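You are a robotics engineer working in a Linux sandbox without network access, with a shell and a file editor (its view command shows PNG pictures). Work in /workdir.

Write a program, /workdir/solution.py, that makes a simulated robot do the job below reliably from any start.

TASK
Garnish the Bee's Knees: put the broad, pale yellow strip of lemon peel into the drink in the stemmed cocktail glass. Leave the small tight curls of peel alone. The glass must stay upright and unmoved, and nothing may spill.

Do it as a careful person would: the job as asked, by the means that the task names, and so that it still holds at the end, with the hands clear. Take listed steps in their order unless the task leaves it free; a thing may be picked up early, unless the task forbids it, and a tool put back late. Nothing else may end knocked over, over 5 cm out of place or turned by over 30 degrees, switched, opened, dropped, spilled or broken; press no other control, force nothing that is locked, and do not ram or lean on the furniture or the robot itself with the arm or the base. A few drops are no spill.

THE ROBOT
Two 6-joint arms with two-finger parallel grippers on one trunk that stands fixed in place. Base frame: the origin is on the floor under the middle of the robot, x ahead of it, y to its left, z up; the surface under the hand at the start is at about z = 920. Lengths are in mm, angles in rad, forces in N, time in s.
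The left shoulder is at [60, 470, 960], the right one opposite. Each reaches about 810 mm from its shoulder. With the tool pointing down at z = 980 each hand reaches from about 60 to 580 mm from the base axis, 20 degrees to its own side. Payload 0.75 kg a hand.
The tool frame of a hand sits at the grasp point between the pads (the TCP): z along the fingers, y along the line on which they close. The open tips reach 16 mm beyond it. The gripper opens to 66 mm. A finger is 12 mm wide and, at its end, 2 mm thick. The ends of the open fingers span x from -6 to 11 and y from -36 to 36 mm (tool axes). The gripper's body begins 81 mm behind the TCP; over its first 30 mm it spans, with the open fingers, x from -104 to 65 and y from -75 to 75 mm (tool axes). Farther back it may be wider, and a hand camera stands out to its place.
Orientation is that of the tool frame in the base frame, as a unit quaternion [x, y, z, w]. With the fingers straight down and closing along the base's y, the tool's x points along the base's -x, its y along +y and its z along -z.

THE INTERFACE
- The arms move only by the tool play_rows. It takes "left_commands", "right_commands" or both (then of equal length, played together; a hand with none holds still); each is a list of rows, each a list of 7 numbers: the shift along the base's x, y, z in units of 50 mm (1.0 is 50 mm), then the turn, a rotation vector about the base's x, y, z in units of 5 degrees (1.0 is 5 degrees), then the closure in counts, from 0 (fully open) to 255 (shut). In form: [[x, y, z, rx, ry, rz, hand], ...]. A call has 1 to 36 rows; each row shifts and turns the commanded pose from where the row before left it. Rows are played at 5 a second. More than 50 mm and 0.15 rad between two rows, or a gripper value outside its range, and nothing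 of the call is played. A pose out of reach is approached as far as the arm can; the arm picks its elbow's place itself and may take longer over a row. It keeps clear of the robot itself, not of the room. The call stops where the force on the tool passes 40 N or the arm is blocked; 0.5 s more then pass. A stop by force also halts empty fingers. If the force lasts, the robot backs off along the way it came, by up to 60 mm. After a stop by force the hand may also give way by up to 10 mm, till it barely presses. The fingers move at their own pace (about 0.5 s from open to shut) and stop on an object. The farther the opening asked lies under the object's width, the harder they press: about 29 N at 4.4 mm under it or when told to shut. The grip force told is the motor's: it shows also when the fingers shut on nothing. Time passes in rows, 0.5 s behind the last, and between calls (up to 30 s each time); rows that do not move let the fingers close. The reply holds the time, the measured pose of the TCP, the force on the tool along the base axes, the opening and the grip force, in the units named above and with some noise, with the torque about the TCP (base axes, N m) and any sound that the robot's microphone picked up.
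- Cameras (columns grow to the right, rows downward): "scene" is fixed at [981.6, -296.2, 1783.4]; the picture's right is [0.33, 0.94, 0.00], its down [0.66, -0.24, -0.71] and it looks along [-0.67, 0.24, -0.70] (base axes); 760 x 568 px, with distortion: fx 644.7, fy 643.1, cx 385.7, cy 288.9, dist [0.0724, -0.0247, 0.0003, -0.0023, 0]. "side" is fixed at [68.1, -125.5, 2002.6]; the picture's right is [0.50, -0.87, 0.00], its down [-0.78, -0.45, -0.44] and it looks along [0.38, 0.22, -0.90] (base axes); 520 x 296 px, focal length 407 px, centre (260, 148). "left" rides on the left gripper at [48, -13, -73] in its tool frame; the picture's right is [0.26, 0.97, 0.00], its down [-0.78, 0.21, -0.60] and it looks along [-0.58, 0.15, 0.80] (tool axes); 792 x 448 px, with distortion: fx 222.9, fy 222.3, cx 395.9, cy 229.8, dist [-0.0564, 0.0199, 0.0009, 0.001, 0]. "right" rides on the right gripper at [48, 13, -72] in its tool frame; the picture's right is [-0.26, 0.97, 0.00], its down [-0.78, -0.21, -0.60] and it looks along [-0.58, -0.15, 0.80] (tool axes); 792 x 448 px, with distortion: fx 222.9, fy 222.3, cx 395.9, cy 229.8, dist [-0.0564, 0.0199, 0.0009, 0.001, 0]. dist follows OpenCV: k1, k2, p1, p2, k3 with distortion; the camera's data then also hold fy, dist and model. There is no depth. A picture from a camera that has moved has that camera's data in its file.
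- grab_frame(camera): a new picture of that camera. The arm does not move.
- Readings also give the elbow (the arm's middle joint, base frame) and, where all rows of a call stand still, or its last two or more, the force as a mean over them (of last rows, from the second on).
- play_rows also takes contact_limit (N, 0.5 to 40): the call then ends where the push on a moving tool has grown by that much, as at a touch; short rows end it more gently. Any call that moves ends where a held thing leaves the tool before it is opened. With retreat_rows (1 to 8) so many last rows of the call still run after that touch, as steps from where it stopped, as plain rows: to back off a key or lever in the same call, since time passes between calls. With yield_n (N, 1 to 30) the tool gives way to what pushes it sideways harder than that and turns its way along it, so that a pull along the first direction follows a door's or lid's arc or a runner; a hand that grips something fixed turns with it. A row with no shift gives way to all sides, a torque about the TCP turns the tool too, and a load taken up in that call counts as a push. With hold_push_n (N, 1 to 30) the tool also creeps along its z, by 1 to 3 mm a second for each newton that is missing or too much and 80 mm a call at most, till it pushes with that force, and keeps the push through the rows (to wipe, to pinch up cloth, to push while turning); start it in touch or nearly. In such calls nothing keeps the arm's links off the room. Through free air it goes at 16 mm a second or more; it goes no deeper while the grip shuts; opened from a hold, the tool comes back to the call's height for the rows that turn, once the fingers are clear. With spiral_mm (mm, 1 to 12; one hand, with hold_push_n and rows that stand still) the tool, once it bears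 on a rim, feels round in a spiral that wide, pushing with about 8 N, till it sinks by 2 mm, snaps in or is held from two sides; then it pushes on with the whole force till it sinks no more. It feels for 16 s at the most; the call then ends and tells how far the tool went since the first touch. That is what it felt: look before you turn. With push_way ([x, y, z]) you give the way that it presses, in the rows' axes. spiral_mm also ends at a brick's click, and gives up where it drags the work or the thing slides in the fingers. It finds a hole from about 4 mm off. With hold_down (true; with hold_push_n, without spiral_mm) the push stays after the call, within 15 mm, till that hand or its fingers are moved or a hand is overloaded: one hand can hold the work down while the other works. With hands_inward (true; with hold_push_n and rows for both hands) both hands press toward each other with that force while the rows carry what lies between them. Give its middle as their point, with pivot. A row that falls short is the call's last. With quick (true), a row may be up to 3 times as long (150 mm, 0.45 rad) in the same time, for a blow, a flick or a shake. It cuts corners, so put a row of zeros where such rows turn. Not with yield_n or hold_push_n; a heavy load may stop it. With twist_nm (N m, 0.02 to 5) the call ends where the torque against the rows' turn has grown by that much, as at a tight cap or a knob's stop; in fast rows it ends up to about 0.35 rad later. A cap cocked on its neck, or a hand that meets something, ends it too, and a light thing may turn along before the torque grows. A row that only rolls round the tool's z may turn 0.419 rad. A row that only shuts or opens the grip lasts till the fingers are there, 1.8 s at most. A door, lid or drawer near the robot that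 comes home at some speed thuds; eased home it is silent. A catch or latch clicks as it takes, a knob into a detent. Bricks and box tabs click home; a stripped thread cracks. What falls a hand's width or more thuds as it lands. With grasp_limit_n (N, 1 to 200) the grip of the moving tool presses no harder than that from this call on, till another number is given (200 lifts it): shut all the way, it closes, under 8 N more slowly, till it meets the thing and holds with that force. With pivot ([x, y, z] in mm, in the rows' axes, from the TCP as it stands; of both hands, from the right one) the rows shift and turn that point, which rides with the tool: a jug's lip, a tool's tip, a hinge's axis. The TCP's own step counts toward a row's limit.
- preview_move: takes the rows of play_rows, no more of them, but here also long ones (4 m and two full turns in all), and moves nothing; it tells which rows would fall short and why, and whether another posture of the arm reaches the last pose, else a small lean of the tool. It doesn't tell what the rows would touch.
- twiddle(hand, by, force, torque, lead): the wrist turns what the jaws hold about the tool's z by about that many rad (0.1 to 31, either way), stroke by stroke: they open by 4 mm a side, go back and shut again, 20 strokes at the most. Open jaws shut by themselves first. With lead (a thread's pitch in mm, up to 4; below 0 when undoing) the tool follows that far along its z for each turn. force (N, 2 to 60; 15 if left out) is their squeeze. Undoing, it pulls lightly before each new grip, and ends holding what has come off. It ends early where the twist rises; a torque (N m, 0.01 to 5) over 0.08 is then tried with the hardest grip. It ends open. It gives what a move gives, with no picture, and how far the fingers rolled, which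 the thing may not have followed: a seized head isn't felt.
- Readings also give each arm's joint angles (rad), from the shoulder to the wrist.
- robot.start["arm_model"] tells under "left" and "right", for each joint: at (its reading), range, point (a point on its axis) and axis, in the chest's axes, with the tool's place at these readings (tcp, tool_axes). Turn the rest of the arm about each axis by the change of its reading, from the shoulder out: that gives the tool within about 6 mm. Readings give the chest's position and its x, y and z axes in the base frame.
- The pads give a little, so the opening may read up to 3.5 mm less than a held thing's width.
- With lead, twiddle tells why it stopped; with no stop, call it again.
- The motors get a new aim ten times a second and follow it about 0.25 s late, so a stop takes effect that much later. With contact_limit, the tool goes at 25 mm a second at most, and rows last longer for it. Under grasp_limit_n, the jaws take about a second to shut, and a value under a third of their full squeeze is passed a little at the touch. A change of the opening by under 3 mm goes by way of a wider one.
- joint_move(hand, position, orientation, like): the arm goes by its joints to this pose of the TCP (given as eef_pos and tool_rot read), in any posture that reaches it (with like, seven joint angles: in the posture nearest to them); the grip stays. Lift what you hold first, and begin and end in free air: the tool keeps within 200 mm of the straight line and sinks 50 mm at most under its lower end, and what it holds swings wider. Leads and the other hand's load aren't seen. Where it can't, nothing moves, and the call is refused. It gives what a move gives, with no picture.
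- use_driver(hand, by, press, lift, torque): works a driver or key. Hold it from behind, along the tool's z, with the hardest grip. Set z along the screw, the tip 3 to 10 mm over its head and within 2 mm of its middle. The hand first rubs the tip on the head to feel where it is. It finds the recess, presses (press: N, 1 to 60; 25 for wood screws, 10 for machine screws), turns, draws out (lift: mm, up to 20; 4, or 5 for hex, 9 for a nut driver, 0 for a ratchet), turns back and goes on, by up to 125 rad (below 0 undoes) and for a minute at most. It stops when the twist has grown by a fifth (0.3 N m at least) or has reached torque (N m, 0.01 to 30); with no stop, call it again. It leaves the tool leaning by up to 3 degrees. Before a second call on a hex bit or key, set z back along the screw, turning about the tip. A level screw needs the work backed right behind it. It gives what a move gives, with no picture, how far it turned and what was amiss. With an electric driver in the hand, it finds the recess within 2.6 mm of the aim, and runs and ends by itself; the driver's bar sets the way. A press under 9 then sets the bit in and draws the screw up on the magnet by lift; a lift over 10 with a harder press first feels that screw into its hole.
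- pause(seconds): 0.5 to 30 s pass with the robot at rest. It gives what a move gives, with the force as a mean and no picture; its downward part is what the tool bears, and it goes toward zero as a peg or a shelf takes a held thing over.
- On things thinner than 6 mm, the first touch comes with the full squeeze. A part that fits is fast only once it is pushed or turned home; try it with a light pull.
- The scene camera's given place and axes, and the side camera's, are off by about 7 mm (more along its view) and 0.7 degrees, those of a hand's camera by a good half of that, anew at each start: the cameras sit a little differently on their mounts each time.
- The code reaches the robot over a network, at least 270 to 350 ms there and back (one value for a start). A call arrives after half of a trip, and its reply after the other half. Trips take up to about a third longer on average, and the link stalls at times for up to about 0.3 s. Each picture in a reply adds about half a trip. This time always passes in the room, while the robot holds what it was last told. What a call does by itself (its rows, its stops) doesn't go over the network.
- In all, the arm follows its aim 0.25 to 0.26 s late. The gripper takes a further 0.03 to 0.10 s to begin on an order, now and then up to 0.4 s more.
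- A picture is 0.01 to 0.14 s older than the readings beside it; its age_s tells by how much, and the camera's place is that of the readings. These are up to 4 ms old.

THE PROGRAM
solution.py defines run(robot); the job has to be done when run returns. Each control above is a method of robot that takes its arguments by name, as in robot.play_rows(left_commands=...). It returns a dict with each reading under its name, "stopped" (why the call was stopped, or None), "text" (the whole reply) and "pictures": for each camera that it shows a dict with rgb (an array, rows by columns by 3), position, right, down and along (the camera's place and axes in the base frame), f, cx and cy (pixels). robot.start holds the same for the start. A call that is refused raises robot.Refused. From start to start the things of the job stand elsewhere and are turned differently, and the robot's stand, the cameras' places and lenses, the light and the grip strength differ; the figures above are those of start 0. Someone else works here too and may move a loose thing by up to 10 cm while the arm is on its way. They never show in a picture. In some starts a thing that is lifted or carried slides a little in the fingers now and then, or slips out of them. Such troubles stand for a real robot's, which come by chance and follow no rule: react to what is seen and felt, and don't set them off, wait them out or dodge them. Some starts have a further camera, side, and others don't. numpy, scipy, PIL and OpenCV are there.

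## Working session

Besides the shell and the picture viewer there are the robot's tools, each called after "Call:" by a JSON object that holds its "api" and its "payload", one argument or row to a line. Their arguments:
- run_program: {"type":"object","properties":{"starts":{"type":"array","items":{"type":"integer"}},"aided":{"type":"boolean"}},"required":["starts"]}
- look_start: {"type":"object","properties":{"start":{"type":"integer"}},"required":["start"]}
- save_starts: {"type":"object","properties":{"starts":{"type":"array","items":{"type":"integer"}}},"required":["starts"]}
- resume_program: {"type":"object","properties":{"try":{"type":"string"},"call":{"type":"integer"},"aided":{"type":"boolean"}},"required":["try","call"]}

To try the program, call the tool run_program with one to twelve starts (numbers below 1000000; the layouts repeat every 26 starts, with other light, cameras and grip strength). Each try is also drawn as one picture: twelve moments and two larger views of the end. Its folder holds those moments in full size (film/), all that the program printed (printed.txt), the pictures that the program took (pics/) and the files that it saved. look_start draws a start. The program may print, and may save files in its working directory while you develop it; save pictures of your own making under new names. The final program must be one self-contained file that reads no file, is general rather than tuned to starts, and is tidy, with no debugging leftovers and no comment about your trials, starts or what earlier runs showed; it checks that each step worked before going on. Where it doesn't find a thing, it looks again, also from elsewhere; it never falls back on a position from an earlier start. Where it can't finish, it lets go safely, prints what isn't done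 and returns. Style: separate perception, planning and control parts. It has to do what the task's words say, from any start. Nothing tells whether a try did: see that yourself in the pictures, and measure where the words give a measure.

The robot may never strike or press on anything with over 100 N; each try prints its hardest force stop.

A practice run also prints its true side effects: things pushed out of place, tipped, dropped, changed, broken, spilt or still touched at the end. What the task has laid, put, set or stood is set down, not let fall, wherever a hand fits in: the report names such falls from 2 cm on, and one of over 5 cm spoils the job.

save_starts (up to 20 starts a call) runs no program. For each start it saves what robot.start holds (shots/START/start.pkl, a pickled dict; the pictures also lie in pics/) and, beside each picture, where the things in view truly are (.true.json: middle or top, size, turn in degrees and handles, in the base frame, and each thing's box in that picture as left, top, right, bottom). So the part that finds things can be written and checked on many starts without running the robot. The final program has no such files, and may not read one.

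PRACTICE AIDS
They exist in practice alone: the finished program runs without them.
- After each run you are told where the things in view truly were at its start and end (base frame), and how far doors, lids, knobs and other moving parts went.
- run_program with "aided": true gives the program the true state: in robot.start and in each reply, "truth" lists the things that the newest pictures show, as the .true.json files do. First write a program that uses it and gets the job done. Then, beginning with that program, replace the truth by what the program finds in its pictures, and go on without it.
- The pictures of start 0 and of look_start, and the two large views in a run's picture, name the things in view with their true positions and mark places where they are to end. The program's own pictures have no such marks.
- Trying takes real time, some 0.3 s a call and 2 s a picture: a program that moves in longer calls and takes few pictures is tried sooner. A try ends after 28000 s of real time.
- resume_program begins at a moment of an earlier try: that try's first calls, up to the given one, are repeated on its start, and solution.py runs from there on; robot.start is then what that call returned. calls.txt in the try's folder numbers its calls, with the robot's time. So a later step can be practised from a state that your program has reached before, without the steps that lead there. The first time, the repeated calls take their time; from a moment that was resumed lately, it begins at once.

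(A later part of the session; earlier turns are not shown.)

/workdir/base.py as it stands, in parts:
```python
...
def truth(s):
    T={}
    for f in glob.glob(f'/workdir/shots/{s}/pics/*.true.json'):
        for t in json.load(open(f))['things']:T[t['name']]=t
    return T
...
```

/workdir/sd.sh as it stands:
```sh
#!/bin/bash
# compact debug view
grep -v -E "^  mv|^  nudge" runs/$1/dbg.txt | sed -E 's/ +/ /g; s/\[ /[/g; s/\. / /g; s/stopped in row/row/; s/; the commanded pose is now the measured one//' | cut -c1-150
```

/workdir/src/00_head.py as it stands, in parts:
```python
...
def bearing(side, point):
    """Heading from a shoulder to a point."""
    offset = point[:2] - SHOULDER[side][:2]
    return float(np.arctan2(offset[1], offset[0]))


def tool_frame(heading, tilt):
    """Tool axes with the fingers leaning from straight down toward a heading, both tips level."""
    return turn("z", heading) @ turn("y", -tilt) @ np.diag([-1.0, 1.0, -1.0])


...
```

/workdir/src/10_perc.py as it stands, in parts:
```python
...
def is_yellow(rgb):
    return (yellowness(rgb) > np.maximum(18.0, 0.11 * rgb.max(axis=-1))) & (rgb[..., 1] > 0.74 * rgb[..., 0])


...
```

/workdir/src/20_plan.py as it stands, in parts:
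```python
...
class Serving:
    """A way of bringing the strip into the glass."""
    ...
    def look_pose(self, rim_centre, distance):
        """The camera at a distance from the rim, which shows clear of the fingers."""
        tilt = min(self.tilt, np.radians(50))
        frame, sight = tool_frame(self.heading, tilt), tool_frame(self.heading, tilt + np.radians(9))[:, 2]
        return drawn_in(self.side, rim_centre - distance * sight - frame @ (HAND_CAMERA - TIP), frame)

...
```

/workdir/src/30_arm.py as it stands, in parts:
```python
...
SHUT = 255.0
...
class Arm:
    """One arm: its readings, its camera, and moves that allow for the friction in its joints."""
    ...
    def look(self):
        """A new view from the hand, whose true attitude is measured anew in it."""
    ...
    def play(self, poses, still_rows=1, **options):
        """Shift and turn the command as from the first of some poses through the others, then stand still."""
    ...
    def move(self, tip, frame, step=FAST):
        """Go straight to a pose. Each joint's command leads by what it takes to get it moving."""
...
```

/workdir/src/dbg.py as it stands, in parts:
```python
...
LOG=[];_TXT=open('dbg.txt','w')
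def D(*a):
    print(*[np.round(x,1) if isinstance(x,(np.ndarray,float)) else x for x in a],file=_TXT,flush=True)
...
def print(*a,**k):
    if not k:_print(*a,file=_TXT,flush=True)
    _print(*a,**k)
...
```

```bash
cd /workdir && ls runs/014_start6 runs/014_start6/film; sed -n 20,45p runs/014_start6/calls.txt | cut -c1-200; cat src/dbg.py
```

```text
runs/014_start6:
calls.txt
dbg.txt
film
film.png
log.pkl
pics
printed.txt
solution.py

runs/014_start6/film:
00_0s.png
01_37s.png
02_82s.png
03_162s.png
04_248s.png
05_371s.png
06_490s.png
07_563s.png
08_686s.png
09_870s.png
10_992s.png
11_1114s.png
20 38.0 s grab_frame
21 40.5 s play_rows
22 42.0 s play_rows
23 43.0 s play_rows
24 43.3 s grab_frame
25 46.5 s play_rows
26 48.4 s play_rows
27 50.0 s play_rows
28 52.2 s play_rows
29 54.7 s play_rows
30 55.7 s play_rows
31 56.0 s grab_frame
32 59.6 s play_rows
33 60.6 s play_rows
34 60.9 s grab_frame
35 63.2 s play_rows
36 67.2 s play_rows
37 67.5 s grab_frame
38 68.0 s grab_frame
39 76.8 s play_rows
40 77.8 s play_rows
41 78.1 s grab_frame
42 81.3 s play_rows
43 82.3 s play_rows
44 82.7 s grab_frame
45 85.3 s play_rows


# ---- development only
import pickle as _pk
LOG=[];_TXT=open('dbg.txt','w')
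def D(*a):
    print(*[np.round(x,1) if isinstance(x,(np.ndarray,float)) else x for x in a],file=_TXT,flush=True)
_dg=lambda x:np.round(np.degrees(x),1)
class Spy:
    def __init__(s,r): s._r=r;s.start=r.start;s.Refused=r.Refused;s.truth={};s._t(r.start);s.n=0;s.last=r.start
    def _t(s,r):
        for t in r.get('truth') or []:
            if t['name'] in('broad lemon twist','cocktail glass'):
                k=t['name'].split()[-1]
                if k in s.truth and np.linalg.norm(np.subtract(t['centre'],s.truth[k]['centre']))>(1.5 if k=='glass' else 3): D('   TRUE',s.n,k,t['centre']) if k=='glass' or t['centre'][2]<926 or s.truth[k]['centre'][2]-t['centre'][2]>25 and t['centre'][2]<1010 else 0
                s.truth[k]=t
    def __getattr__(s,k):
        f=getattr(s._r,k)
        def g(**kw):
            r=f(**kw);s.n+=1;s._t(r)
            if k=='play_rows':
                s.last=r
                x=[l for l in r['text'].split('\n') if not l.startswith(('left_','right_','time','chest')) and 'joints allow' not in l]
                if x or r['stopped']: D('   !!',s.n,x)
            if k=='grab_frame' and kw['camera'] in('scene','side'):
                LOG.append(dict(n=s.n,cam=kw['camera'],pic=r['pictures'][kw['camera']],truth=dict(s.truth),tag=_who()))
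            s.pic=r.get('pictures')
            return r
        return g
def _who():
    import sys
    f=sys._getframe(1)
    while f and not(isinstance(f.f_locals.get('self'),Job) and f.f_code.co_name not in('fixed_views','<listcomp>')): f=f.f_back
    return f.f_code.co_name if f else ''
def _wrap(owner,name,after):
    f=owner[name] if isinstance(owner,dict) else getattr(owner,name)
    def g(*a,**k):
        r=f(*a,**k);after(r,*a);return r
    owner.__setitem__(name,g) if isinstance(owner,dict) else setattr(owner,name,g)
_wrap(Arm,'look',lambda v,s:LOG.append(dict(n=s.robot.n,cam=s.side,pic=s.robot.pic[s.side],tip=s.tip,frame=s.read_frame,skew=s.skew,seat=s.seat,opening=s.opening,truth=dict(s.robot.truth),tag=_who())))
_wrap(Arm,'move',lambda r,s,tip,frame,*a:D('  mv',s.robot.n,s.side[0],np.round(tip).astype(int),'err',s.tip-tip,'F',int(np.linalg.norm(s.robot.last[s.side+'_ft_force'])),'st',int(stretch(s.side,tip,frame)),'w',s.opening))
_wrap(Arm,'touch_down',lambda r,s,tip,frame:D(' touch',s.robot.n,'err',s.tip-tip,'F',np.array(s.robot.last[s.side+'_ft_force'])))
_wrap(Arm,'shut_on',lambda r,s,w:D(' shut',s.robot.n,s.opening))
_wrap(Arm,'nudge',lambda r,s,d:D('  nudge',float(d),s.tip,s.opening,'F',np.array(s.robot.last[s.side+'_ft_force'])))
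_G=globals()
_wrap(_G,'plan_pick',lambda g,sc:D('PICK',sc.strip.place,float(sc.strip.merit),sc.glass.place,'%.2f'%sc.glass.merit,*((g.side,_dg(g.heading),_dg(g.tilt),g.span,float(g.cost)) if g else ())))
_wrap(_G,'plan_relay',lambda r,*a:D('RELAY',r and(r[0],_dg(r[1].heading),round(r[1].cost,1))))
def _loc(v,c):
    y=v.frame[:,1];return turn('z',np.pi/2-np.arctan2(y[1],y[0]))@(c-v.tip)
_wrap(_G,'sight_strip',lambda p,v,e,r:D(' see',None) if p is None else D(' see' if r>30 else ' DOWN',p.centre-e,'tip',_loc(v,p.centre),'roll',_dg(v.frame[2,1]),'h',int(_dg(p.heading)),'%.2f'%p.miss))
_fr=Job.find_rim
def _fr2(s,arm,span):
    r=_fr(s,arm,span);D(' SERVE tilt',_dg(r[0].tilt),'base drink');peel_in_drink(r[2],r[1]);return r
Job.find_rim=_fr2
_wrap(_G,'agreed_rim',lambda r,rims,e:D(' rim',r.centre,_dg(r.slope),'%.2f'%r.score,'top' if r is rims[0] else 'NOT TOP',['%.0f:%.2f'%(np.linalg.norm(x.centre-r.centre),x.score) for x in rims if np.linalg.norm(x.centre-r.centre)>5][:2]))
_wrap(_G,'peel_in_drink',lambda r,*a:D(' drink',r))
_wrap(_G,'peel_in_fingers',lambda r,*a:D(' fingers',r))
_print=print
def print(*a,**k):
    if not k:_print(*a,file=_TXT,flush=True)
    _print(*a,**k)
_run=run
def run(robot):
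    try: _run(Spy(robot))
    finally: _pk.dump(LOG,open('log.pkl','wb'))
```

```bash
cd /workdir && head -40 runs/014_start6/dbg.txt; echo; ./sd.sh 014_start8 | head -50; grep -n "left the tool" -B12 -A3 runs/008_start6/dbg.txt runs/008_start8/dbg.txt | cut -c1-170
```

```text
  mv 1 l [ 300  470 1140] err [-0.   2.4  3.2] F 18 st 465 w 65.9
PICK [423.5 215.8 924. ] 14.7 [ 474.6  128.8 1038. ] 0.73 left -98.9 35.0 21.5 0.6
  mv 5 l [ 443  341 1088] err [-2.6  1.  -1.2] F 20 st 505 w 42.8
 see [-12.4   0.8  -7.1] tip [ 128.4   -5.4 -170.2] roll 2.0 h 80 0.10
  mv 10 l [418 260 985] err [ 1.2 -0.3  2.7] F 7 st 437 w 42.8
 see [-0.1  1.5  1.8] tip [ 42.4  -1.7 -68.1] roll -0.2 h 80 0.07
  mv 13 l [410 214 959] err [ 0.2 -0.3  0.3] F 7 st 432 w 42.8
 see [-0.2  0.1  0.6] tip [ -4.9  -0.1 -39.6] roll -0.6 h 80 0.06
  mv 18 l [410 214 936] err [-0.2  0.2 -0.4] F 6 st 422 w 42.8
 see [-0.2 -0.  -0.2] tip [ -4.1   0.1 -15.8] roll -0.2 h 80 0.05
  mv 21 l [410 214 912] err [ 0.8 -0.2  6. ] F 12 st 414 w 43.6
  nudge 5.0 [410.3 213.6 918.2] 42.8 F [-5.2  3.3  3.3]
 touch 22 err [ 0.4 -0.1  0.9] F [-5.2  3.3  3.3]
 DOWN [-0.3 -1.  -1.4] tip [-3.5 -0.6  0.2] roll 0.7 h 80 0.05
 shut 25 21.2
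  mv 26 l [410 214 936] err [-0.4  0.9 -4.6] F 8 st 422 w 20.9
  mv 27 l [410 214 959] err [-0.2 -0.3 -1.3] F 10 st 432 w 20.9
  mv 28 l [417 262 987] err [-0.7 -0.   0.6] F 10 st 438 w 20.9
  mv 29 l [ 431  347 1088] err [ 0.6 -0.4  4.5] F 20 st 496 w 20.9
 fingers True
   TRUE 32 twist [982.0, -241.0, 933.0]
   !! 32 ['heard: thud', 'stopped in row 12 (left hand): the held thing left the tool; the commanded pose is now the measured one']
Looking again, as the left arm stopped (stopped in row 12 (left hand): the held thing left the tool; the commanded pose is now the measured one).
   TRUE 33 twist [1007.0, -241.0, 924.0]
Looking again, as the strip is no longer in the fingers.
  mv 36 l [ 300  470 1140] err [-3.1  4.9 17.7] F 15 st 465 w 65.9
  mv 39 l [ 435  161 1157] err [-2.   0.4 -2.8] F 24 st 551 w 65.9
 rim [ 466.3  132.  1036.4] [ 0.3 -0.2] 0.92 top ['162:0.24', '162:0.23']
  mv 42 l [ 454  142 1107] err [ 1.  -0.2  0.6] F 9 st 538 w 65.9
 rim [ 466.1  131.2 1035.6] [ 0.5 -0.4] 0.98 top ['143:0.29', '151:0.23']
  mv 45 l [ 468  130 1082] err [-0.8  0.2  1.8] F 13 st 537 w 65.9
 rim [ 466.2  131.4 1035.9] [0.4 0.2] 0.98 top ['137:0.26', '112:0.26']
 SERVE tilt 27.5 base drink
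 drink 5.0
 drink 5.0
Looking again, as the strip isn't in the drink.
  mv 48 l [ 300  470 1140] err [ 1.8 -0.1  0.7] F 7 st 465 w 65.9
  mv 51 l [ 350  150 1150] err [-1.8  1.1 -0.6] F 30 st 572 w 65.9
  mv 54 l [ 300  470 1140] err [ 1.5 -0.9  1.1] F 16 st 465 w 65.9
  mv 55 r [ 350 -150 1150] err [-1.2  0.1  0.4] F 28 st 572 w 65.9

PICK [449.1 109.1 924 ] 16.8 [650.3 -136.6 1038 ] 0.85 right 37.9 45.0 37.5 3.2
 see [-1 2.1 -2.3] tip [176.7 1.7 -167.1] roll -1.1 h 128 0.16
 see [1.2 -1.3 -0.1] tip [55.7 -3.8 -56.6] roll 0.1 h 128 0.09
 see [-0.5 0.1 0.3] tip [6.5 5 -38 ] roll 0.2 h 128 0.06
 see [0.4 0.1 0.1] tip [-0.3 2.3 -18.2] roll -0.1 h 128 0.06
 touch 22 err [1.4 1.8 -0.3] F [-12.4 -20.4 -0.3]
 DOWN [0.3 -0.2 -0.2] tip [-6.7 -0.8 0.8] roll 0.1 h 128 0.06
 TRUE 25 twist [424.0, 113.0, 924.0]
 shut 25 0.0
Looking again, as the fingers didn't get the strip by its middle.
PICK [424 107.2 924 ] 17.2 [650.3 -136.6 1038 ] 0.86 right 83.1 45.0 37.5 3.0
 see [0.7 7.1 0.6] tip [186.7 4 -157.5] roll 0.6 h 172 0.12
 see [0.3 -3.5 0.9] tip [51.5 -2.1 -54.9] roll 0.0 h 172 0.06
 see [0.2 -0.1 -0.3] tip [4.4 -5.9 -40 ] roll 0.2 h 172 0.05
 see [0.3 -0.3 -0.4] tip [-2.5 -2.7 -24.1] roll -0.6 h 172 0.06
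 touch 53 err [0.1 -1.8 0.2] F [-19.5 -22.9 -0.5]
 DOWN [0.4 0.1 -0.1] tip [-2.7 -0 0.9] roll 0.0 h 172 0.07
 TRUE 56 twist [427.0, 114.0, 924.0]
 shut 56 36.9
 fingers True
 rim [651.6 -129.7 1034.8] [-0.1 -0.3] 0.61 top ['16:0.51', '26:0.50']
 rim [647.3 -132.6 1036.6] [0.8 -0 ] 0.80 top ['42:0.41', '27:0.31']
 rim [651.3 -131.2 1035.6] [0.2 -0.3] 0.69 top ['14:0.65', '15:0.63']
 SERVE tilt 52.5 base drink
 drink 0.0
 fingers True
 TRUE 79 twist [653.0, -126.0, 997.0]
 fingers False
 drink 2877.0
Done: the strip of peel is in the drink.
runs/008_start6/dbg.txt-114-  mv 135 l [439 131 941] err [ 1.5 -0.8  3. ] F 5 st 386 w 58.7
runs/008_start6/dbg.txt-115-  mv 136 l [439 131 941] err [ 0.4 -0.3 -1.2] F 3 st 386 w 58.7
runs/008_start6/dbg.txt-116-  mv 137 l [439 131 920] err [-0.4 -1.8  5.1] F 8 st 380 w 58.3
runs/008_start6/dbg.txt-117-  nudge -3.0 [438.7 128.6 925.4] 58.3 F [-2.   0.  11.1]
runs/008_start6/dbg.txt-118-  nudge 7.0 [438.6 129.1 925.1] 58.7 F [-0.3  1.2  2.6]
runs/008_start6/dbg.txt-119- touch 139 err [-0.  -1.9 -0.2] F [-0.3  1.2  2.6]
runs/008_start6/dbg.txt-120- patch [0.  0.3 0. ] tip [-4.4  4.7  0.4] sp [12.3  9.5] h 20.3 mis 6.6
runs/008_start6/dbg.txt-121-   TRUE glass [467.0, 128.0, 979.0]
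runs/008_start6/dbg.txt-122- shut 142 36.7 True
runs/008_start6/dbg.txt-123-   TRUE twist [426.0, 147.0, 939.0]
runs/008_start6/dbg.txt-124-  mv 143 l [435 132 945] err [-1.2  2.9 -5.8] F 10 st 384 w 36.7
runs/008_start6/dbg.txt-125-   TRUE twist [425.0, 143.0, 924.0]
runs/008_start6/dbg.txt:126:   !! 144 ['stopped in row 4 (left hand): the held thing left the tool; the commanded pose is now the measured one']
runs/008_start6/dbg.txt:127:Looking again, as the left arm stopped (stopped in row 4 (left hand): the held thing left the tool; the commanded pose is now the measured one
runs/008_start6/dbg.txt-128-Looking again, as the strip is no longer in the fingers.
runs/008_start6/dbg.txt-129-  mv 148 l [397 164 984] err [ -1.8  -0.4 -14.5] F 17 st 359 w 65.9
runs/008_start6/dbg.txt-130-  mv 149 l [ 290  236 1088] err [-1.   1.7 -1.2] F 10 st 340 w 65.9
--
runs/008_start8/dbg.txt-49- patch [2.  0.3 0. ] tip [-3.2 -3.7  0.5] sp [10.5  6.5] h -53.8 mis 1.8
runs/008_start8/dbg.txt-50- shut 62 36.4 True
runs/008_start8/dbg.txt-51-   TRUE twist [446.0, 114.0, 946.0]
runs/008_start8/dbg.txt-52-  mv 63 r [451 114 942] err [-0.4 -0.7 -0.8] F 10 st 584 w 36.4
runs/008_start8/dbg.txt-53-   TRUE twist [443.0, 112.0, 973.0]
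runs/008_start8/dbg.txt-54-  mv 64 r [446 109 966] err [1.  1.2 1.7] F 39 st 579 w 36.4
runs/008_start8/dbg.txt-55-   TRUE twist [388.0, 71.0, 990.0]
runs/008_start8/dbg.txt-56-  mv 65 r [392  70 984] err [ 1.6 -0.1  1.5] F 21 st 528 w 36.4
runs/008_start8/dbg.txt-57-   TRUE twist [307.0, 4.0, 1096.0]
runs/008_start8/dbg.txt-58-  mv 66 r [ 310    3 1088] err [-0.1  0.   3.4] F 19 st 494 w 36.4
runs/008_start8/dbg.txt-59- fingers True
runs/008_start8/dbg.txt-60-   TRUE twist [414.0, 88.0, 924.0]
runs/008_start8/dbg.txt:61:   !! 69 ['heard: thud', 'stopped in row 8 (right hand): the held thing left the tool; the commanded pose is now the measured one']
runs/008_start8/dbg.txt:62:Looking again, as the right arm stopped (stopped in row 8 (right hand): the held thing left the tool; the commanded pose is now the measured on
runs/008_start8/dbg.txt-63- fingers False
runs/008_start8/dbg.txt-64-Looking again, as the strip is no longer in the fingers.
runs/008_start8/dbg.txt-65-  mv 73 r [ 300 -470 1140] err [-2.  -3.2  7.2] F 16 st 465 w 66.0
```

View /workdir/runs/014_start6/film/02_82s.png

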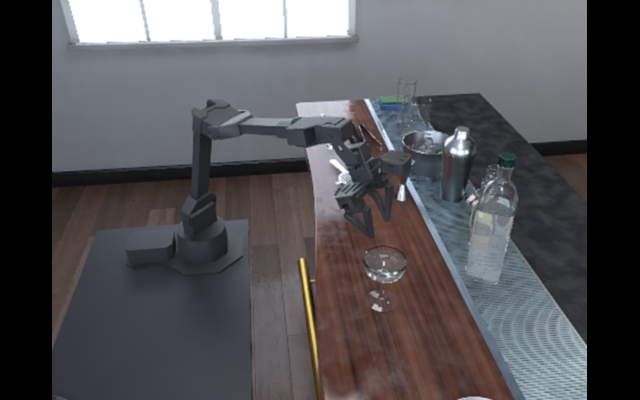

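```bash
cd /workdir && cat sl.py && python3 - <<'E'
import pickle,numpy as np
for r in ('014_start6','014_start2','014_start8'):
    L=pickle.load(open(f'runs/{r}/log.pkl','rb'))
    for e in L[:60]:
        if e['cam'] in('left','right') and e['tag'] in('check_held','straddle','serve') :
            t=e['truth'].get('twist')
            print(r,e['n'],e['tag'],np.round(e['tip'],1),e['opening'],t and (t['centre'],{k:v for k,v in t.items() if k not in('name','centre','box')}))
E
cat runs/014_start6/printed.txt | head; cat ed.py; cat exp6.py
```

```text
import sys,pickle,cv2,numpy as np
# sl.py cols scale x0 x1 y0 y1 run:tag,tag ...
cols,sc=int(sys.argv[1]),float(sys.argv[2]);x0,x1,y0,y1=map(int,sys.argv[3:7]);ims=[]
for a in sys.argv[7:]:
    r,tags=a.split(':')
    for e in pickle.load(open(f'runs/{r}/log.pkl','rb')):
        if (e['tag'] in tags.split(',') or str(e['n']) in tags.split(',') or tags=='*') and e['cam'] in('left','right'):
            im=cv2.resize(e['pic']['rgb'][y0:y1,x0:x1,::-1],None,fx=sc,fy=sc,interpolation=cv2.INTER_CUBIC if sc>1 else cv2.INTER_AREA)
            cv2.putText(im,f"{r} {e['n']} {e['tag']}",(4,14),0,.45,(0,255,0),1);ims.append(im)
while len(ims)%cols: ims.append(ims[0]*0)
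cv2.imwrite('v/a.png',np.vstack([np.hstack(ims[i:i+cols]) for i in range(0,len(ims),cols)]))
014_start6 24 straddle [410.4 213.6 918.2] 42.8 ([415.0, 218.0, 924.0], {'size': [30.0, 22.0, 27.0], 'yaw': 81.0, 'tilt': 38, 'foot_top_z': [904.0, 944.0]})
014_start6 31 check_held [ 431.5  346.2 1092.8] 20.9 ([433.0, 350.0, 1098.0], {'size': [30.0, 22.0, 27.0], 'yaw': 78.0, 'tilt': 46, 'foot_top_z': [1077.0, 1118.0]})
014_start6 34 check_held [ 439.1  174.6 1141.8] 0.0 ([1007.0, -241.0, 924.0], {'size': [30.0, 22.0, 27.0], 'yaw': -53.0, 'tilt': 38, 'foot_top_z': [904.0, 944.0]})
014_start2 23 straddle [638.6 181.1 929.3] 59.8 ([633.0, 182.0, 924.0], {'size': [30.0, 22.0, 27.0], 'yaw': 48.0, 'tilt': 38, 'foot_top_z': [904.0, 944.0]})
014_start2 30 check_held [ 504.7  296.8 1090.7] 36.7 ([500.0, 299.0, 1085.0], {'size': [30.0, 22.0, 27.0], 'yaw': 49.0, 'tilt': 37, 'foot_top_z': [1065.0, 1105.0]})
014_start2 66 straddle [461.   19.2 917.1] 43.0 ([448.0, 28.0, 924.0], {'size': [30.0, 22.0, 27.0], 'yaw': 25.0, 'tilt': 38, 'foot_top_z': [904.0, 944.0]})
014_start2 73 check_held [ 401.   -26.6 1089.8] 21.1 ([390.0, -18.0, 1097.0], {'size': [30.0, 22.0, 27.0], 'yaw': 23.0, 'tilt': 39, 'foot_top_z': [1077.0, 1117.0]})
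014_start2 84 check_held [ 643.  -171.8 1070.6] 21.1 ([635.0, -170.0, 1081.0], {'size': [30.0, 22.0, 27.0], 'yaw': 26.0, 'tilt': 22, 'foot_top_z': [1063.0, 1100.0]})
014_start2 87 serve [ 658.7 -163.9 1047.6] 21.1 ([651.0, -162.0, 1058.0], {'size': [30.0, 22.0, 27.0], 'yaw': 27.0, 'tilt': 22, 'foot_top_z': [1040.0, 1077.0]})
014_start2 95 serve [ 644.3 -171.6 1069. ] 66.0 ([651.0, -161.0, 997.0], {'size': [30.0, 22.0, 27.0], 'yaw': 26.0, 'tilt': 41, 'foot_top_z': [977.0, 1017.0]})
014_start8 24 straddle [454.2 114.6 920.8] 59.9 ([447.0, 115.0, 924.0], {'size': [30.0, 22.0, 27.0], 'yaw': 129.0, 'tilt': 38, 'foot_top_z': [904.0, 944.0]})
014_start8 55 straddle [426.2 113.2 924.1] 59.5 ([423.0, 113.0, 924.0], {'size': [30.0, 22.0, 27.0], 'yaw': 173.0, 'tilt': 38, 'foot_top_z': [904.0, 944.0]})
014_start8 62 check_held [ 403.4  -62.6 1088.6] 36.9 ([403.0, -63.0, 1087.0], {'size': [30.0, 22.0, 27.0], 'yaw': 175.0, 'tilt': 39, 'foot_top_z': [1067.0, 1107.0]})
014_start8 73 check_held [ 633.2 -138.8 1080.4] 36.9 ([631.0, -137.0, 1081.0], {'size': [30.0, 22.0, 27.0], 'yaw': 117.0, 'tilt': 39, 'foot_top_z': [1061.0, 1102.0]})
014_start8 76 serve [ 654.7 -131.6 1060.8] 36.9 ([652.0, -129.0, 1062.0], {'size': [30.0, 22.0, 27.0], 'yaw': 115.0, 'tilt': 40, 'foot_top_z': [1041.0, 1083.0]})
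014_start8 84 serve [ 633.9 -136.8 1080.6] 65.9 ([653.0, -126.0, 997.0], {'size': [30.0, 22.0, 27.0], 'yaw': 117.0, 'tilt': 40, 'foot_top_z': [976.0, 1018.0]})
Looking again, as the left arm stopped (stopped in row 12 (left hand): the held thing left the tool; the commanded pose is now the measured one).
Looking again, as the strip is no longer in the fingers.
Looking again, as the strip isn't in the drink.
Looking again, as the hand's camera doesn't show the strip where it was seen.
Looking again, as the strip isn't in the drink.
Looking again, as the strip isn't in the drink.
Looking again, as the strip isn't in the drink.
Looking again, as the strip isn't in the drink.
Looking again, as the strip isn't in the drink.
Looking again, as the strip isn't in the drink.
def sub(f,a,b):
    f='/workdir/src/'+{'H':'00_head.py','V':'10_perc.py','G':'12_glass.py','S':'14_scene.py','P':'20_plan.py','A':'30_arm.py','J':'40_job.py','D':'dbg.py'}[f]
    s=open(f).read();assert s.count(a)==1,(f,s.count(a),a);open(f,'w').write(s.replace(a,b))

TRIALS=[(t,o,1,12.,0.,sl) for t,O in ((20,((2,0),(4,0),(0,0),(6,0),(-2,0),(2,10),(2,-10))),(40,((1,0),(3,0),(-1,0),(5,0),(-3,0),(1,10),(1,-10),(1,0)))) for o,sl in O]+[(t,o,0,12.,0.,sl) for t,o in ((20,2),(40,1)) for sl in (20,-20,30,-30)]
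def _run(robot):
    arm=Arm(robot,'left');off=np.zeros(3);HOME=np.array([410.,200,924])
    tr=lambda:np.array(robot.truth['twist']['centre'],float)
    hd=0.;last=None;skew=np.zeros(3)
    global D
    DD=D;D=lambda *a:None
    for tilt,o,end,force,stop,sl in TRIALS:
      try:
        if tr()[0]>560 or tr()[1]>330 or tr()[1]<40: DD('out of area');break
        hd=np.radians(robot.truth['twist']['yaw'])+end*np.pi/2;hd=-.8+wrapped(hd+.8,np.pi) if last is None or abs(wrapped(hd-g.heading,np.pi))>.3 else g.heading
        g=Grasp('left',hd,np.radians(tilt),STRIP_LENGTH if end else STRIP_WIDTH)
        arm.open_to(g.opening);c=tr()+off;c[2]=924+off[2]
        if last!=(tilt,end):
            S=[];skew=np.zeros(3);arm.move(np.r_[arm.tip[:2],max(arm.tip[2],1000)],arm.frame)
            for st in range(3):
                arm.move(*g.path(c)[st]);v=arm.look();p=patch_near(v.skewed(skew),c,70);S.append((v,v.skewed(skew).project(p.centre[None])));c,skew,_=triangulate(S)
            last=(tilt,end);DD('skew',_dg(skew))
        fr=lambda:Rotation.from_rotvec(-skew).as_matrix()@g.frame
        arm.move(g.path(c)[2][0]-14*UP,fr());p=patch_near(arm.look().skewed(skew),c,60);c=p.centre;LOG[-1].update(tag='hover',skew=skew,tilt=tilt,hd=hd)
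        hd=hd+wrapped(p.heading+end*np.pi/2-hd,np.pi)+np.radians(sl);g.heading=hd;off=c-tr()
        t=g.path(c)[-1][0]+o*level(hd);arm.settle(t+14*UP,fr(),tolerance=1.5);arm.touch_down(t,fr())
        c[2]=arm.tip[2]-g.tip_height+STRIP_RISE;off[2]=c[2]-924
        v=arm.look();LOG[-1].update(tag='down',skew=skew,tilt=tilt,hd=hd);p=patch_near(v.skewed(skew),c,30);m=turn('z',-hd)@(p.centre-arm.tip);T0=tr();n=robot.n;z0=arm.tip[2]
        arm.closure=SHUT*(1-stop/66);arm.play([],still_rows=4,grasp_limit_n=force);W=[arm.opening]
        while arm.opening>g.span+1 and len(W)<10: arm.nudge(2.);W.append(arm.opening)
        T1=tr();w3=w4=-1;down=arm.tip;ok=False
        if arm.opening>stop+1:
            try:
                arm.move(down+14*UP,fr(),CREEP);w3=arm.opening;arm.look();LOG[-1].update(tag='up')
                if arm.opening>10:
                    g.heading=-.3 if not end else -1.2;down=g.path(HOME+off)[-1][0]
                    arm.move(down+30*UP+[0,40,0],fr()@turn('z',.3));arm.move(down+14*UP,fr());arm.look();LOG[-1].update(tag='wait');w4=arm.opening;ok=w4>10
                    arm.move(down,fr(),CREEP)
            except Setback: pass
        arm.open_to(g.opening);arm.move(np.r_[arm.tip[:2],down[2]+28],fr(),SLOW)
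        DD(n,'e',end,'t',tilt,'o',o,'sl',sl,'meas',m[:2],'W',np.array(W),np.array([w3,w4]),'OK' if ok else 'FAIL','shut move',(turn('z',-hd)@(T1-T0)).round(),'' if ok else (turn('z',-hd)@(tr()-T0)).round())
      except Setback as e: DD('setback',e)
```

```bash
cd /workdir && python3 sl.py 3 2.4 300 490 200 340 014_start6:24,31,34 014_start2:66,73,84 014_start8:24,55,62
```

```text
(no output)
```

View /workdir/v/a.png

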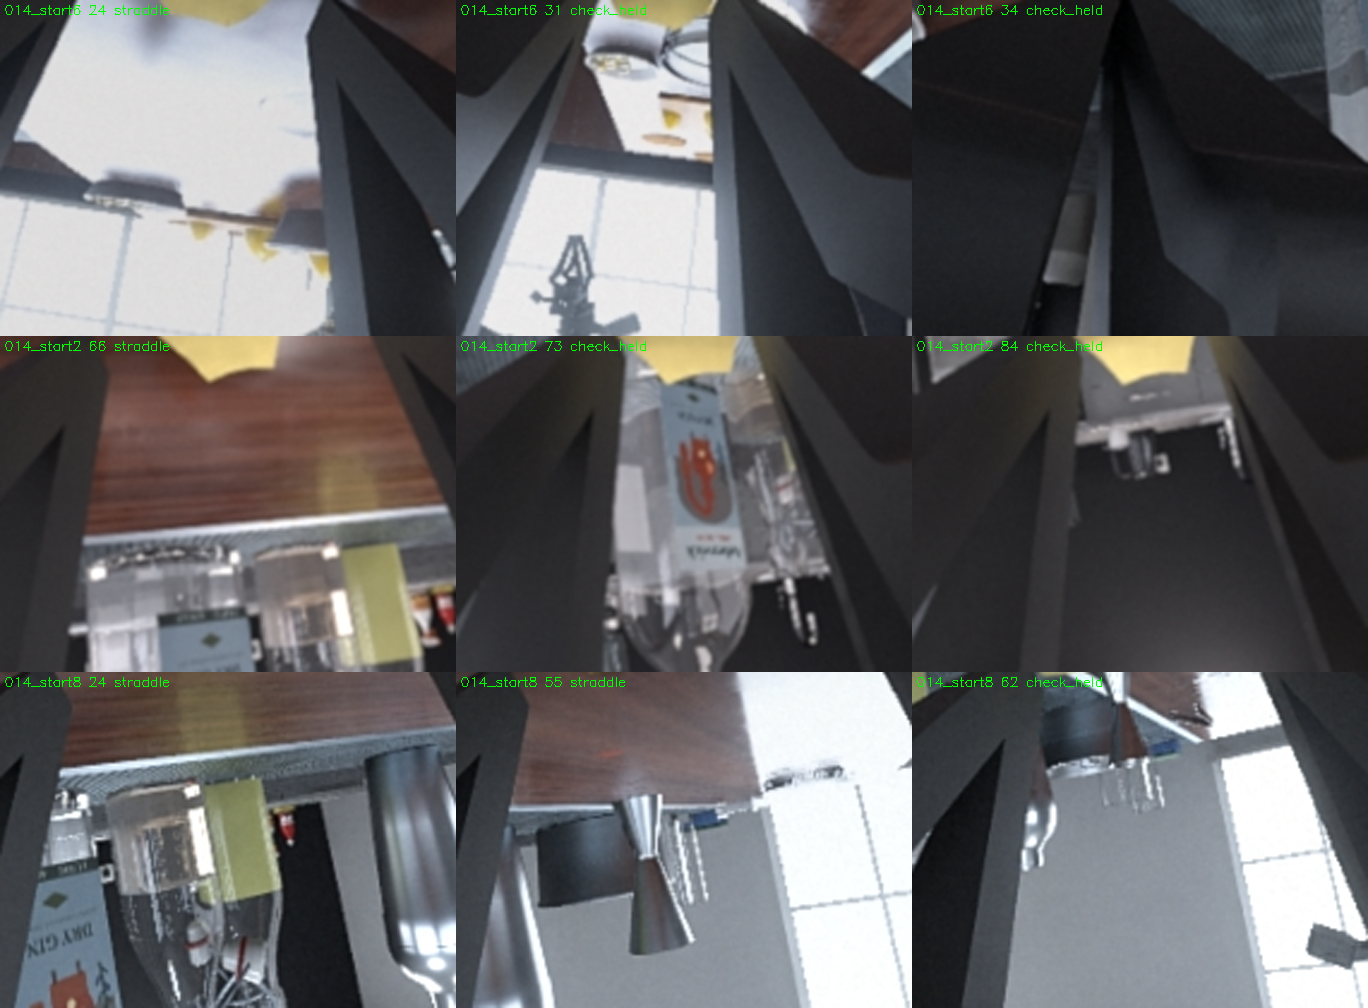

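```bash
cd /workdir && python3 sl.py 3 2.4 300 490 115 235 014_start6:24,31 014_start8:24 014_start2:66,73,84 014_start8:55,62,76
```

```text
(no output)
```

View /workdir/v/a.png

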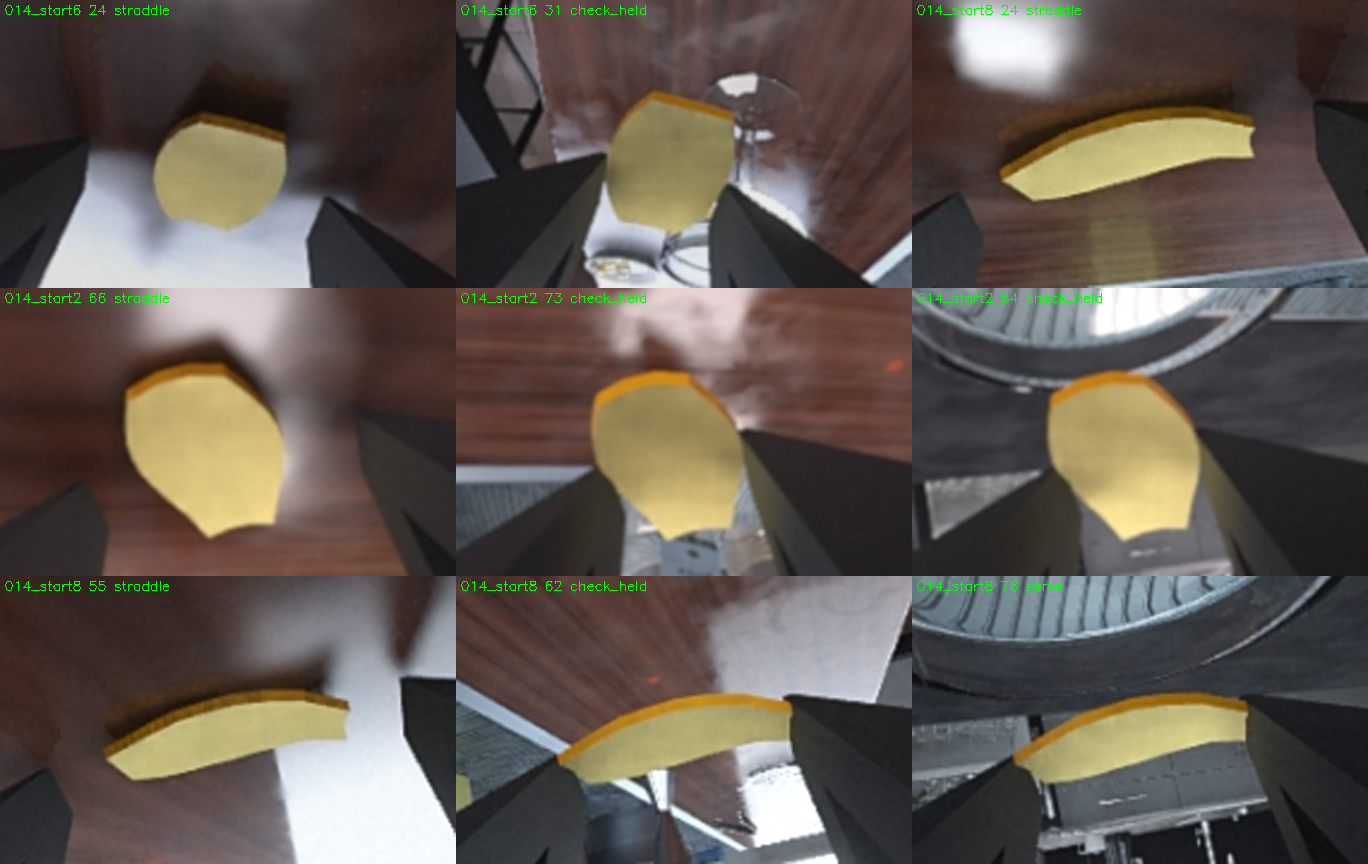

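```bash
cd /workdir && cat mk.sh && cat > exp7.py <<'E'

F=4.0
def _run(robot):
    arm=Arm(robot,'left',np.eye(3));arm.closure=SHUT
    def rep(tag):
        t=robot.truth['twist'];D(tag,arm.tip,'w',arm.opening,'gf',robot.last.get('left_grip_force'),t['centre'],t['yaw'],t['tilt'])
    rep('begin')
    arm.play([],still_rows=4,grasp_limit_n=F);rep('eased');arm.look();rep('look')
    g=np.array([474.6,128.8,1038.]);s=Serving('left',bearing('left',g),np.radians(27.5))
    try:
        for d in (220,160,130):
            arm.move(*s.look_pose(g,d));arm.look();rep('moved')
    except Setback as e: D(e)
    robot.pause(seconds=2);arm.look();robot.grab_frame(camera='scene');rep('end')
E
./mk.sh exp7.py
```

```text
#!/bin/bash
cd /workdir
if [ "$1" = final ]; then cat src/[0-4]*.py > solution.py; else cat src/[0-4]*.py src/dbg.py $1 > solution.py; fi
python3 -m py_compile solution.py && wc -l solution.py
1348 solution.py
```

Call:
{"api": "resume_program", "payload": {
  "try": "014_start6",
  "call": 31,
  "aided": true
}}

```text
start 6: the program ran to its end; ended at 67 s after 8 calls; force stops 0; side effects: none; picture: runs/015_start6/film.png
truly, at the start (base frame, mm): broad lemon twist middle [415.0, 218.0, 924.0], turned 81.0 degrees; cocktail glass middle [467.0, 132.0, 979.0], turned 175.0 degrees; lemon wedge middle [423.0, -448.0, 940.0]; cutting board middle [480.0, -450.0, 926.0], turned -90.0 degrees; lemon half middle [505.0, -405.0, 951.0], turned -90.0 degrees; lemon half middle [515.0, -490.0, 951.0], turned -50.0 degrees; lemon twist middle [327.0, -214.0, 932.0], turned -79.0 degrees; lemon twist middle [359.0, -217.0, 932.0], turned -90.0 degrees; lemon twist middle [343.0, -202.0, 932.0], turned -89.0 degrees; garnish dish middle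 [358.0, -210.0, 929.0], turned -90.0 degrees; coaster middle [410.0, -730.0, 923.0], turned -85.0 degrees; lemon middle [568.0, -244.0, 953.0]; lemon dish middle [553.0, -220.0, 939.0], turned -90.0 degrees; lemon middle [545.0, -195.0, 951.0]; small funnel middle [615.0, -660.0, 964.0], turned -90.0 degrees; lemon reamer middle [678.0, -375.0, 951.0], turned 90.0 degrees
truly, at the end (base frame, mm): broad lemon twist middle [436.0, 177.0, 924.0], turned -31.0 degrees; cocktail glass middle [467.0, 132.0, 979.0], turned 175.0 degrees; lemon wedge middle [423.0, -448.0, 940.0]; cutting board middle [480.0, -450.0, 926.0], turned -90.0 degrees; lemon half middle [505.0, -405.0, 951.0], turned -90.0 degrees; lemon half middle [515.0, -490.0, 951.0], turned -50.0 degrees; gin bottle cap middle [720.0, 195.0, 1218.0], turned -120.0 degrees; gin bottle middle [720.0, 195.0, 1072.0], turned -120.0 degrees; honey syrup bottle lever middle [741.0, 303.0, 1072.0], turned to 25.0 degrees (shut 0.0, open 135.0); honey syrup bottle stopper middle [727.0, 325.0, 1034.0], turned to -63.8 degrees (shut 0.0, open 180.0); honey syrup bottle bail middle [734.0, 313.0, 1050.0], turned to 160.2 degrees (shut 0.0, open 170.0); lemon twist middle [327.0, -214.0, 932.0], turned -79.0 degrees; lemon twist middle [359.0, -217.0, 932.0], turned -90.0 degrees; honey syrup bottle middle [748.0, 292.0, 1014.0], turned -103.0 degrees; lemon twist middle [343.0, -202.0, 932.0], turned -89.0 degrees; garnish dish middle [358.0, -210.0, 929.0], turned -90.0 degrees
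truly, parts that move: honey syrup bottle stopper turns from 0 (shut) to 180 (open) degrees: -63.8 at the start, -63.8 to -63.8 on the way, -63.8 at the end; honey syrup bottle bail turns from 0 (shut) to 170 (open) degrees: 160.2 at the start, 160.2 to 160.2 on the way, 160.2 at the end; honey syrup bottle lever turns from 0 (shut) to 135 (open) degrees: 25 at the start, 25 to 25 on the way, 25 at the end; lemon juice bottle lever turns from 0 (shut) to 135 (open) degrees: 24.3 at the start, 24.3 to 24.3 on the way, 24.3 at the end; lemon juice bottle bail turns from 0 (shut) to 170 (open) degrees: 168.1 at the start, 168.1 to 168.1 on the way, 168.1 at the end
```

```bash
cd /workdir && cat runs/015_start6/dbg.txt | cut -c1-200
```

```text
begin [ 431.5  346.2 1093. ] w 20.9 gf 10.7 [433.0, 350.0, 1098.0] 78.0 46
eased [ 431.3  346.4 1093.4] w 21.6 gf 4.5 [433.0, 350.0, 1098.0] 78.0 46
look [ 431.3  346.3 1093.5] w 21.6 gf 4.6 [433.0, 350.0, 1098.0] 78.0 46
   TRUE 4 twist [436.0, 177.0, 924.0]
   !! 4 ['heard: thud', 'stopped in row 8 (left hand): the held thing left the tool; the commanded pose is now the measured one']
the left arm stopped (stopped in row 8 (left hand): the held thing left the tool; the commanded pose is now the measured one)
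end [ 436.2  257.2 1121. ] w 0.0 gf 6.1 [436.0, 177.0, 924.0] -31.0 38
```

```bash
cd /workdir && sed -i 's/^F=4.0/F=2.5/' exp7.py && ./mk.sh exp7.py
```

```text
1348 solution.py
```

Call:
{"api": "resume_program", "payload": {
  "try": "014_start6",
  "call": 31,
  "aided": true
}}

```text
start 6: the program ran to its end; ended at 66 s after 8 calls; force stops 0; side effects: cocktail twist was dropped, not set down; picture: runs/016_start6/film.png
truly, at the start (base frame, mm): broad lemon twist middle [415.0, 218.0, 924.0], turned 81.0 degrees; cocktail glass middle [467.0, 132.0, 979.0], turned 175.0 degrees; lemon wedge middle [423.0, -448.0, 940.0]; cutting board middle [480.0, -450.0, 926.0], turned -90.0 degrees; lemon half middle [505.0, -405.0, 951.0], turned -90.0 degrees; lemon half middle [515.0, -490.0, 951.0], turned -50.0 degrees; lemon twist middle [327.0, -214.0, 932.0], turned -79.0 degrees; lemon twist middle [359.0, -217.0, 932.0], turned -90.0 degrees; lemon twist middle [343.0, -202.0, 932.0], turned -89.0 degrees; garnish dish middle [358.0, -210.0, 929.0], turned -90.0 degrees; coaster middle [410.0, -730.0, 923.0], turned -85.0 degrees; lemon middle [568.0, -244.0, 953.0]; lemon dish middle [553.0, -220.0, 939.0], turned -90.0 degrees; lemon middle [545.0, -195.0, 951.0]; small funnel middle [615.0, -660.0, 964.0], turned -90.0 degrees; lemon reamer middle [678.0, -375.0, 951.0], turned 90.0 degrees
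truly, at the end (base frame, mm): broad lemon twist middle [462.0, 174.0, 923.0], turned 50.0 degrees; cocktail glass middle [467.0, 132.0, 979.0], turned 175.0 degrees; lemon wedge middle [423.0, -448.0, 940.0]; cutting board middle [480.0, -450.0, 926.0], turned -90.0 degrees; lemon half middle [505.0, -405.0, 951.0], turned -90.0 degrees; lemon half middle [515.0, -490.0, 951.0], turned -50.0 degrees; honey syrup bottle stopper middle [727.0, 325.0, 1034.0], turned to -63.8 degrees (shut 0.0, open 180.0); honey syrup bottle bail middle [734.0, 313.0, 1050.0], turned to 160.2 degrees (shut 0.0, open 170.0); honey syrup bottle lever middle [741.0, 303.0, 1072.0], turned to 25.0 degrees (shut 0.0, open 135.0); gin bottle cap middle [720.0, 195.0, 1218.0], turned -120.0 degrees; gin bottle middle [720.0, 195.0, 1072.0], turned -120.0 degrees; lemon twist middle [327.0, -214.0, 932.0], turned -79.0 degrees; jigger middle [615.0, 535.0, 978.0], turned -90.0 degrees; honey syrup bottle middle [748.0, 292.0, 1014.0], turned -103.0 degrees; lemon twist middle [359.0, -217.0, 932.0], turned -90.0 degrees; lemon twist middle [343.0, -202.0, 932.0], turned -89.0 degrees
truly, parts that move: honey syrup bottle stopper turns from 0 (shut) to 180 (open) degrees: -63.8 at the start, -63.8 to -63.8 on the way, -63.8 at the end; honey syrup bottle bail turns from 0 (shut) to 170 (open) degrees: 160.2 at the start, 160.2 to 160.2 on the way, 160.2 at the end; honey syrup bottle lever turns from 0 (shut) to 135 (open) degrees: 25 at the start, 25 to 25 on the way, 25 at the end; lemon juice bottle lever turns from 0 (shut) to 135 (open) degrees: 24.3 at the start, 24.3 to 24.3 on the way, 24.3 at the end
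```

```bash
cd /workdir && cat runs/016_start6/dbg.txt | cut -c1-200; cat t7.py; cat base.py
```

```text
begin [ 431.5  346.1 1092.8] w 20.9 gf 10.6 [433.0, 350.0, 1098.0] 78.0 46
eased [ 431.3  346.3 1093.2] w 21.6 gf 4.2 [433.0, 350.0, 1098.0] 78.0 46
look [ 431.5  346.2 1093.4] w 21.6 gf 4.2 [433.0, 350.0, 1098.0] 78.0 46
   TRUE 4 twist [462.0, 174.0, 923.0]
   !! 4 ['heard: thud', 'stopped in row 5 (left hand): the held thing left the tool; the commanded pose is now the measured one']
the left arm stopped (stopped in row 5 (left hand): the held thing left the tool; the commanded pose is now the measured one)
end [ 435.5  296.  1115.7] w 0.0 gf 6.2 [462.0, 174.0, 923.0] 50.0 142
from base import *
import os
def scene_of(s,cams=('scene','side')):
    f=f'/tmp/scene{s}_{len(cams)}.pkl'
    P=pickle.load(open(f'shots/{s}/start.pkl','rb'))['pictures'];V=[View(P[c]) for c in cams]
    if os.path.exists(f): GF=[[Find(*x) for x in g] for g in pickle.load(open(f,'rb'))]
    else: GF=[glass_finds(v) for v in V];pickle.dump([[(x.place,x.merit) for x in g] for g in GF],open(f,'wb'))
    SF=[strip_finds(v) for v in V];st=likeliest(SF,[])
    return Scene(st,likeliest(GF,[]),Clutter(V,st,likeliest(GF,[])),SF,GF)
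d=lambda x:int(round(np.degrees(x)))
def gs(g,c,sc):
    if g is None:return '-'
    p=g.path(c);b=arm_balls(g.side,p,g.opening)
    return f'{g.side[0]} h{d(g.heading)} t{d(g.tilt)} w{g.span:.0f} c{g.cost:.1f} st{stretch(g.side,*p[-1]):.0f} gl{glass_clearance(*b,sc.glass.place):.0f} cl{clutter_cost(*b,sc.clutter):.1f}'
if __name__=='__main__':
 for cams in(('scene','side'),('scene',)):
  for s in range(13):
    sc=scene_of(s,cams);t0=time.time();g=plan_pick(sc);srv=plan_server(g,sc);v=plan_serving(srv,sc.glass.place,g.span,sc);rp=v.release_pose(sc.glass.place,g.span)
    o=f'{s} {gs(g,sc.strip.place,sc)} | {srv[0]} h{d(v.heading-bearing(srv,sc.glass.place))} t{d(v.tilt)} c{v.cost:.1f} st{stretch(srv,*rp):.0f} dz{rp[0][2]-RIM_Z:.0f}'
    if srv!=g.side:
        spot,lo=plan_relay(g,srv,sc);o+=f' | relay {spot[:2]} {gs(lo,spot,sc)}'
    print(o,round(time.time()-t0,1))
import pickle,glob,json,time,sys
exec(''.join(open(f).read() for f in sorted(glob.glob('/workdir/src/[012]*.py'))))
def truth(s):
    T={}
    for f in glob.glob(f'/workdir/shots/{s}/pics/*.true.json'):
        for t in json.load(open(f))['things']:T[t['name']]=t
    return T
def hv(e):
    v=View(e['pic'],e['tip'],e['frame']);v.origin=v.origin+e['frame']@e['seat'];return v
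def circ(c,r,z,n=60):
    a=np.linspace(0,2*np.pi,n,endpoint=False);return np.c_[c[0]+r*np.cos(a),c[1]+r*np.sin(a),np.full(n,z)]
def grid(ims,cols,out='/workdir/v/a.png'):
    ims=list(ims)
    while len(ims)%cols: ims.append(ims[0]*0)
    cv2.imwrite(out,np.vstack([np.hstack(ims[i:i+cols]) for i in range(0,len(ims),cols)]))
def crop(v,c,w,h,sc,marks=(),text='',gamma=.8):
    im=cv2.getRectSubPix(v.rgb,(w,h),(float(c[0]),float(c[1])))[:,:,::-1]
    im=(cv2.resize(im,None,fx=sc,fy=sc,interpolation=cv2.INTER_CUBIC).clip(0,255)/255)**gamma*255;im=np.ascontiguousarray(im.astype(np.uint8))
    for P,col in marks:
        for u in (np.asarray(P)-c+[(w-1)/2+.5,(h-1)/2+.5])*sc-.5:
            if abs(u).max()<5000: cv2.circle(im,(int(round(u[0])),int(round(u[1]))),1 if sc>1.9 else 0,col,-1)
    cv2.putText(im,text,(3,12),0,.42,(0,255,0),1);return im
```

```bash
cd /workdir && cat > exp8.py <<'E'

SIDE='right';FS=(12,4,2.5)
def _run(robot):
    arm=Arm(robot,SIDE,np.eye(3));arm.closure=SHUT
    global D
    DD=D;D=lambda *a:DD(*a) if '!!' in a[0] else None
    def rep(tag):
        v=arm.look();LOG[-1]['tag']='x'
        m=is_yellow(v.rgb);m[:110]=0;m[250:]=0;m[:,:340]=0;m[:,470:]=0
        n,l,st,c=cv2.connectedComponentsWithStats(m.astype(np.uint8));k=1+st[1:,4].argmax() if n>1 else 0
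        t=robot.truth['twist'];DD(tag,arm.tip,'w',arm.opening,'gf',robot.last.get(SIDE+'_grip_force'),t['centre'],t['yaw'],t['tilt'],'px',c[k],st[k])
    rep('begin');home=(arm.tip.copy(),arm.read_frame.copy())
    try:
      for F in FS:
        arm.play([],still_rows=4,grasp_limit_n=F);rep(f'eased {F}')
        for k in range(3):
            arm.move(np.array([440.,-180,1100]),tool_frame(0.,0.45));arm.move(np.array([430.,-60,1000]),tool_frame(1.0,0.5));arm.move(*home);rep('moved')
    except Setback as e: DD(e)
E
./mk.sh exp8.py; grep -n "mv 7[0-9]" runs/014_start2/dbg.txt
```

```text
1352 solution.py
53:  mv 70 r [421   1 990] err [-0.1 -1.1  2. ] F 11 st 550 w 21.1
54:  mv 71 r [ 400  -28 1088] err [1.  1.3 1.1] F 9 st 565 w 21.1
56:  mv 74 r [ 572 -211 1132] err [1.1 1.3 4.2] F 8 st 526 w 21.1
58:  mv 77 r [ 619 -184 1087] err [-2.2 -1.9 -3.2] F 24 st 546 w 21.1
```

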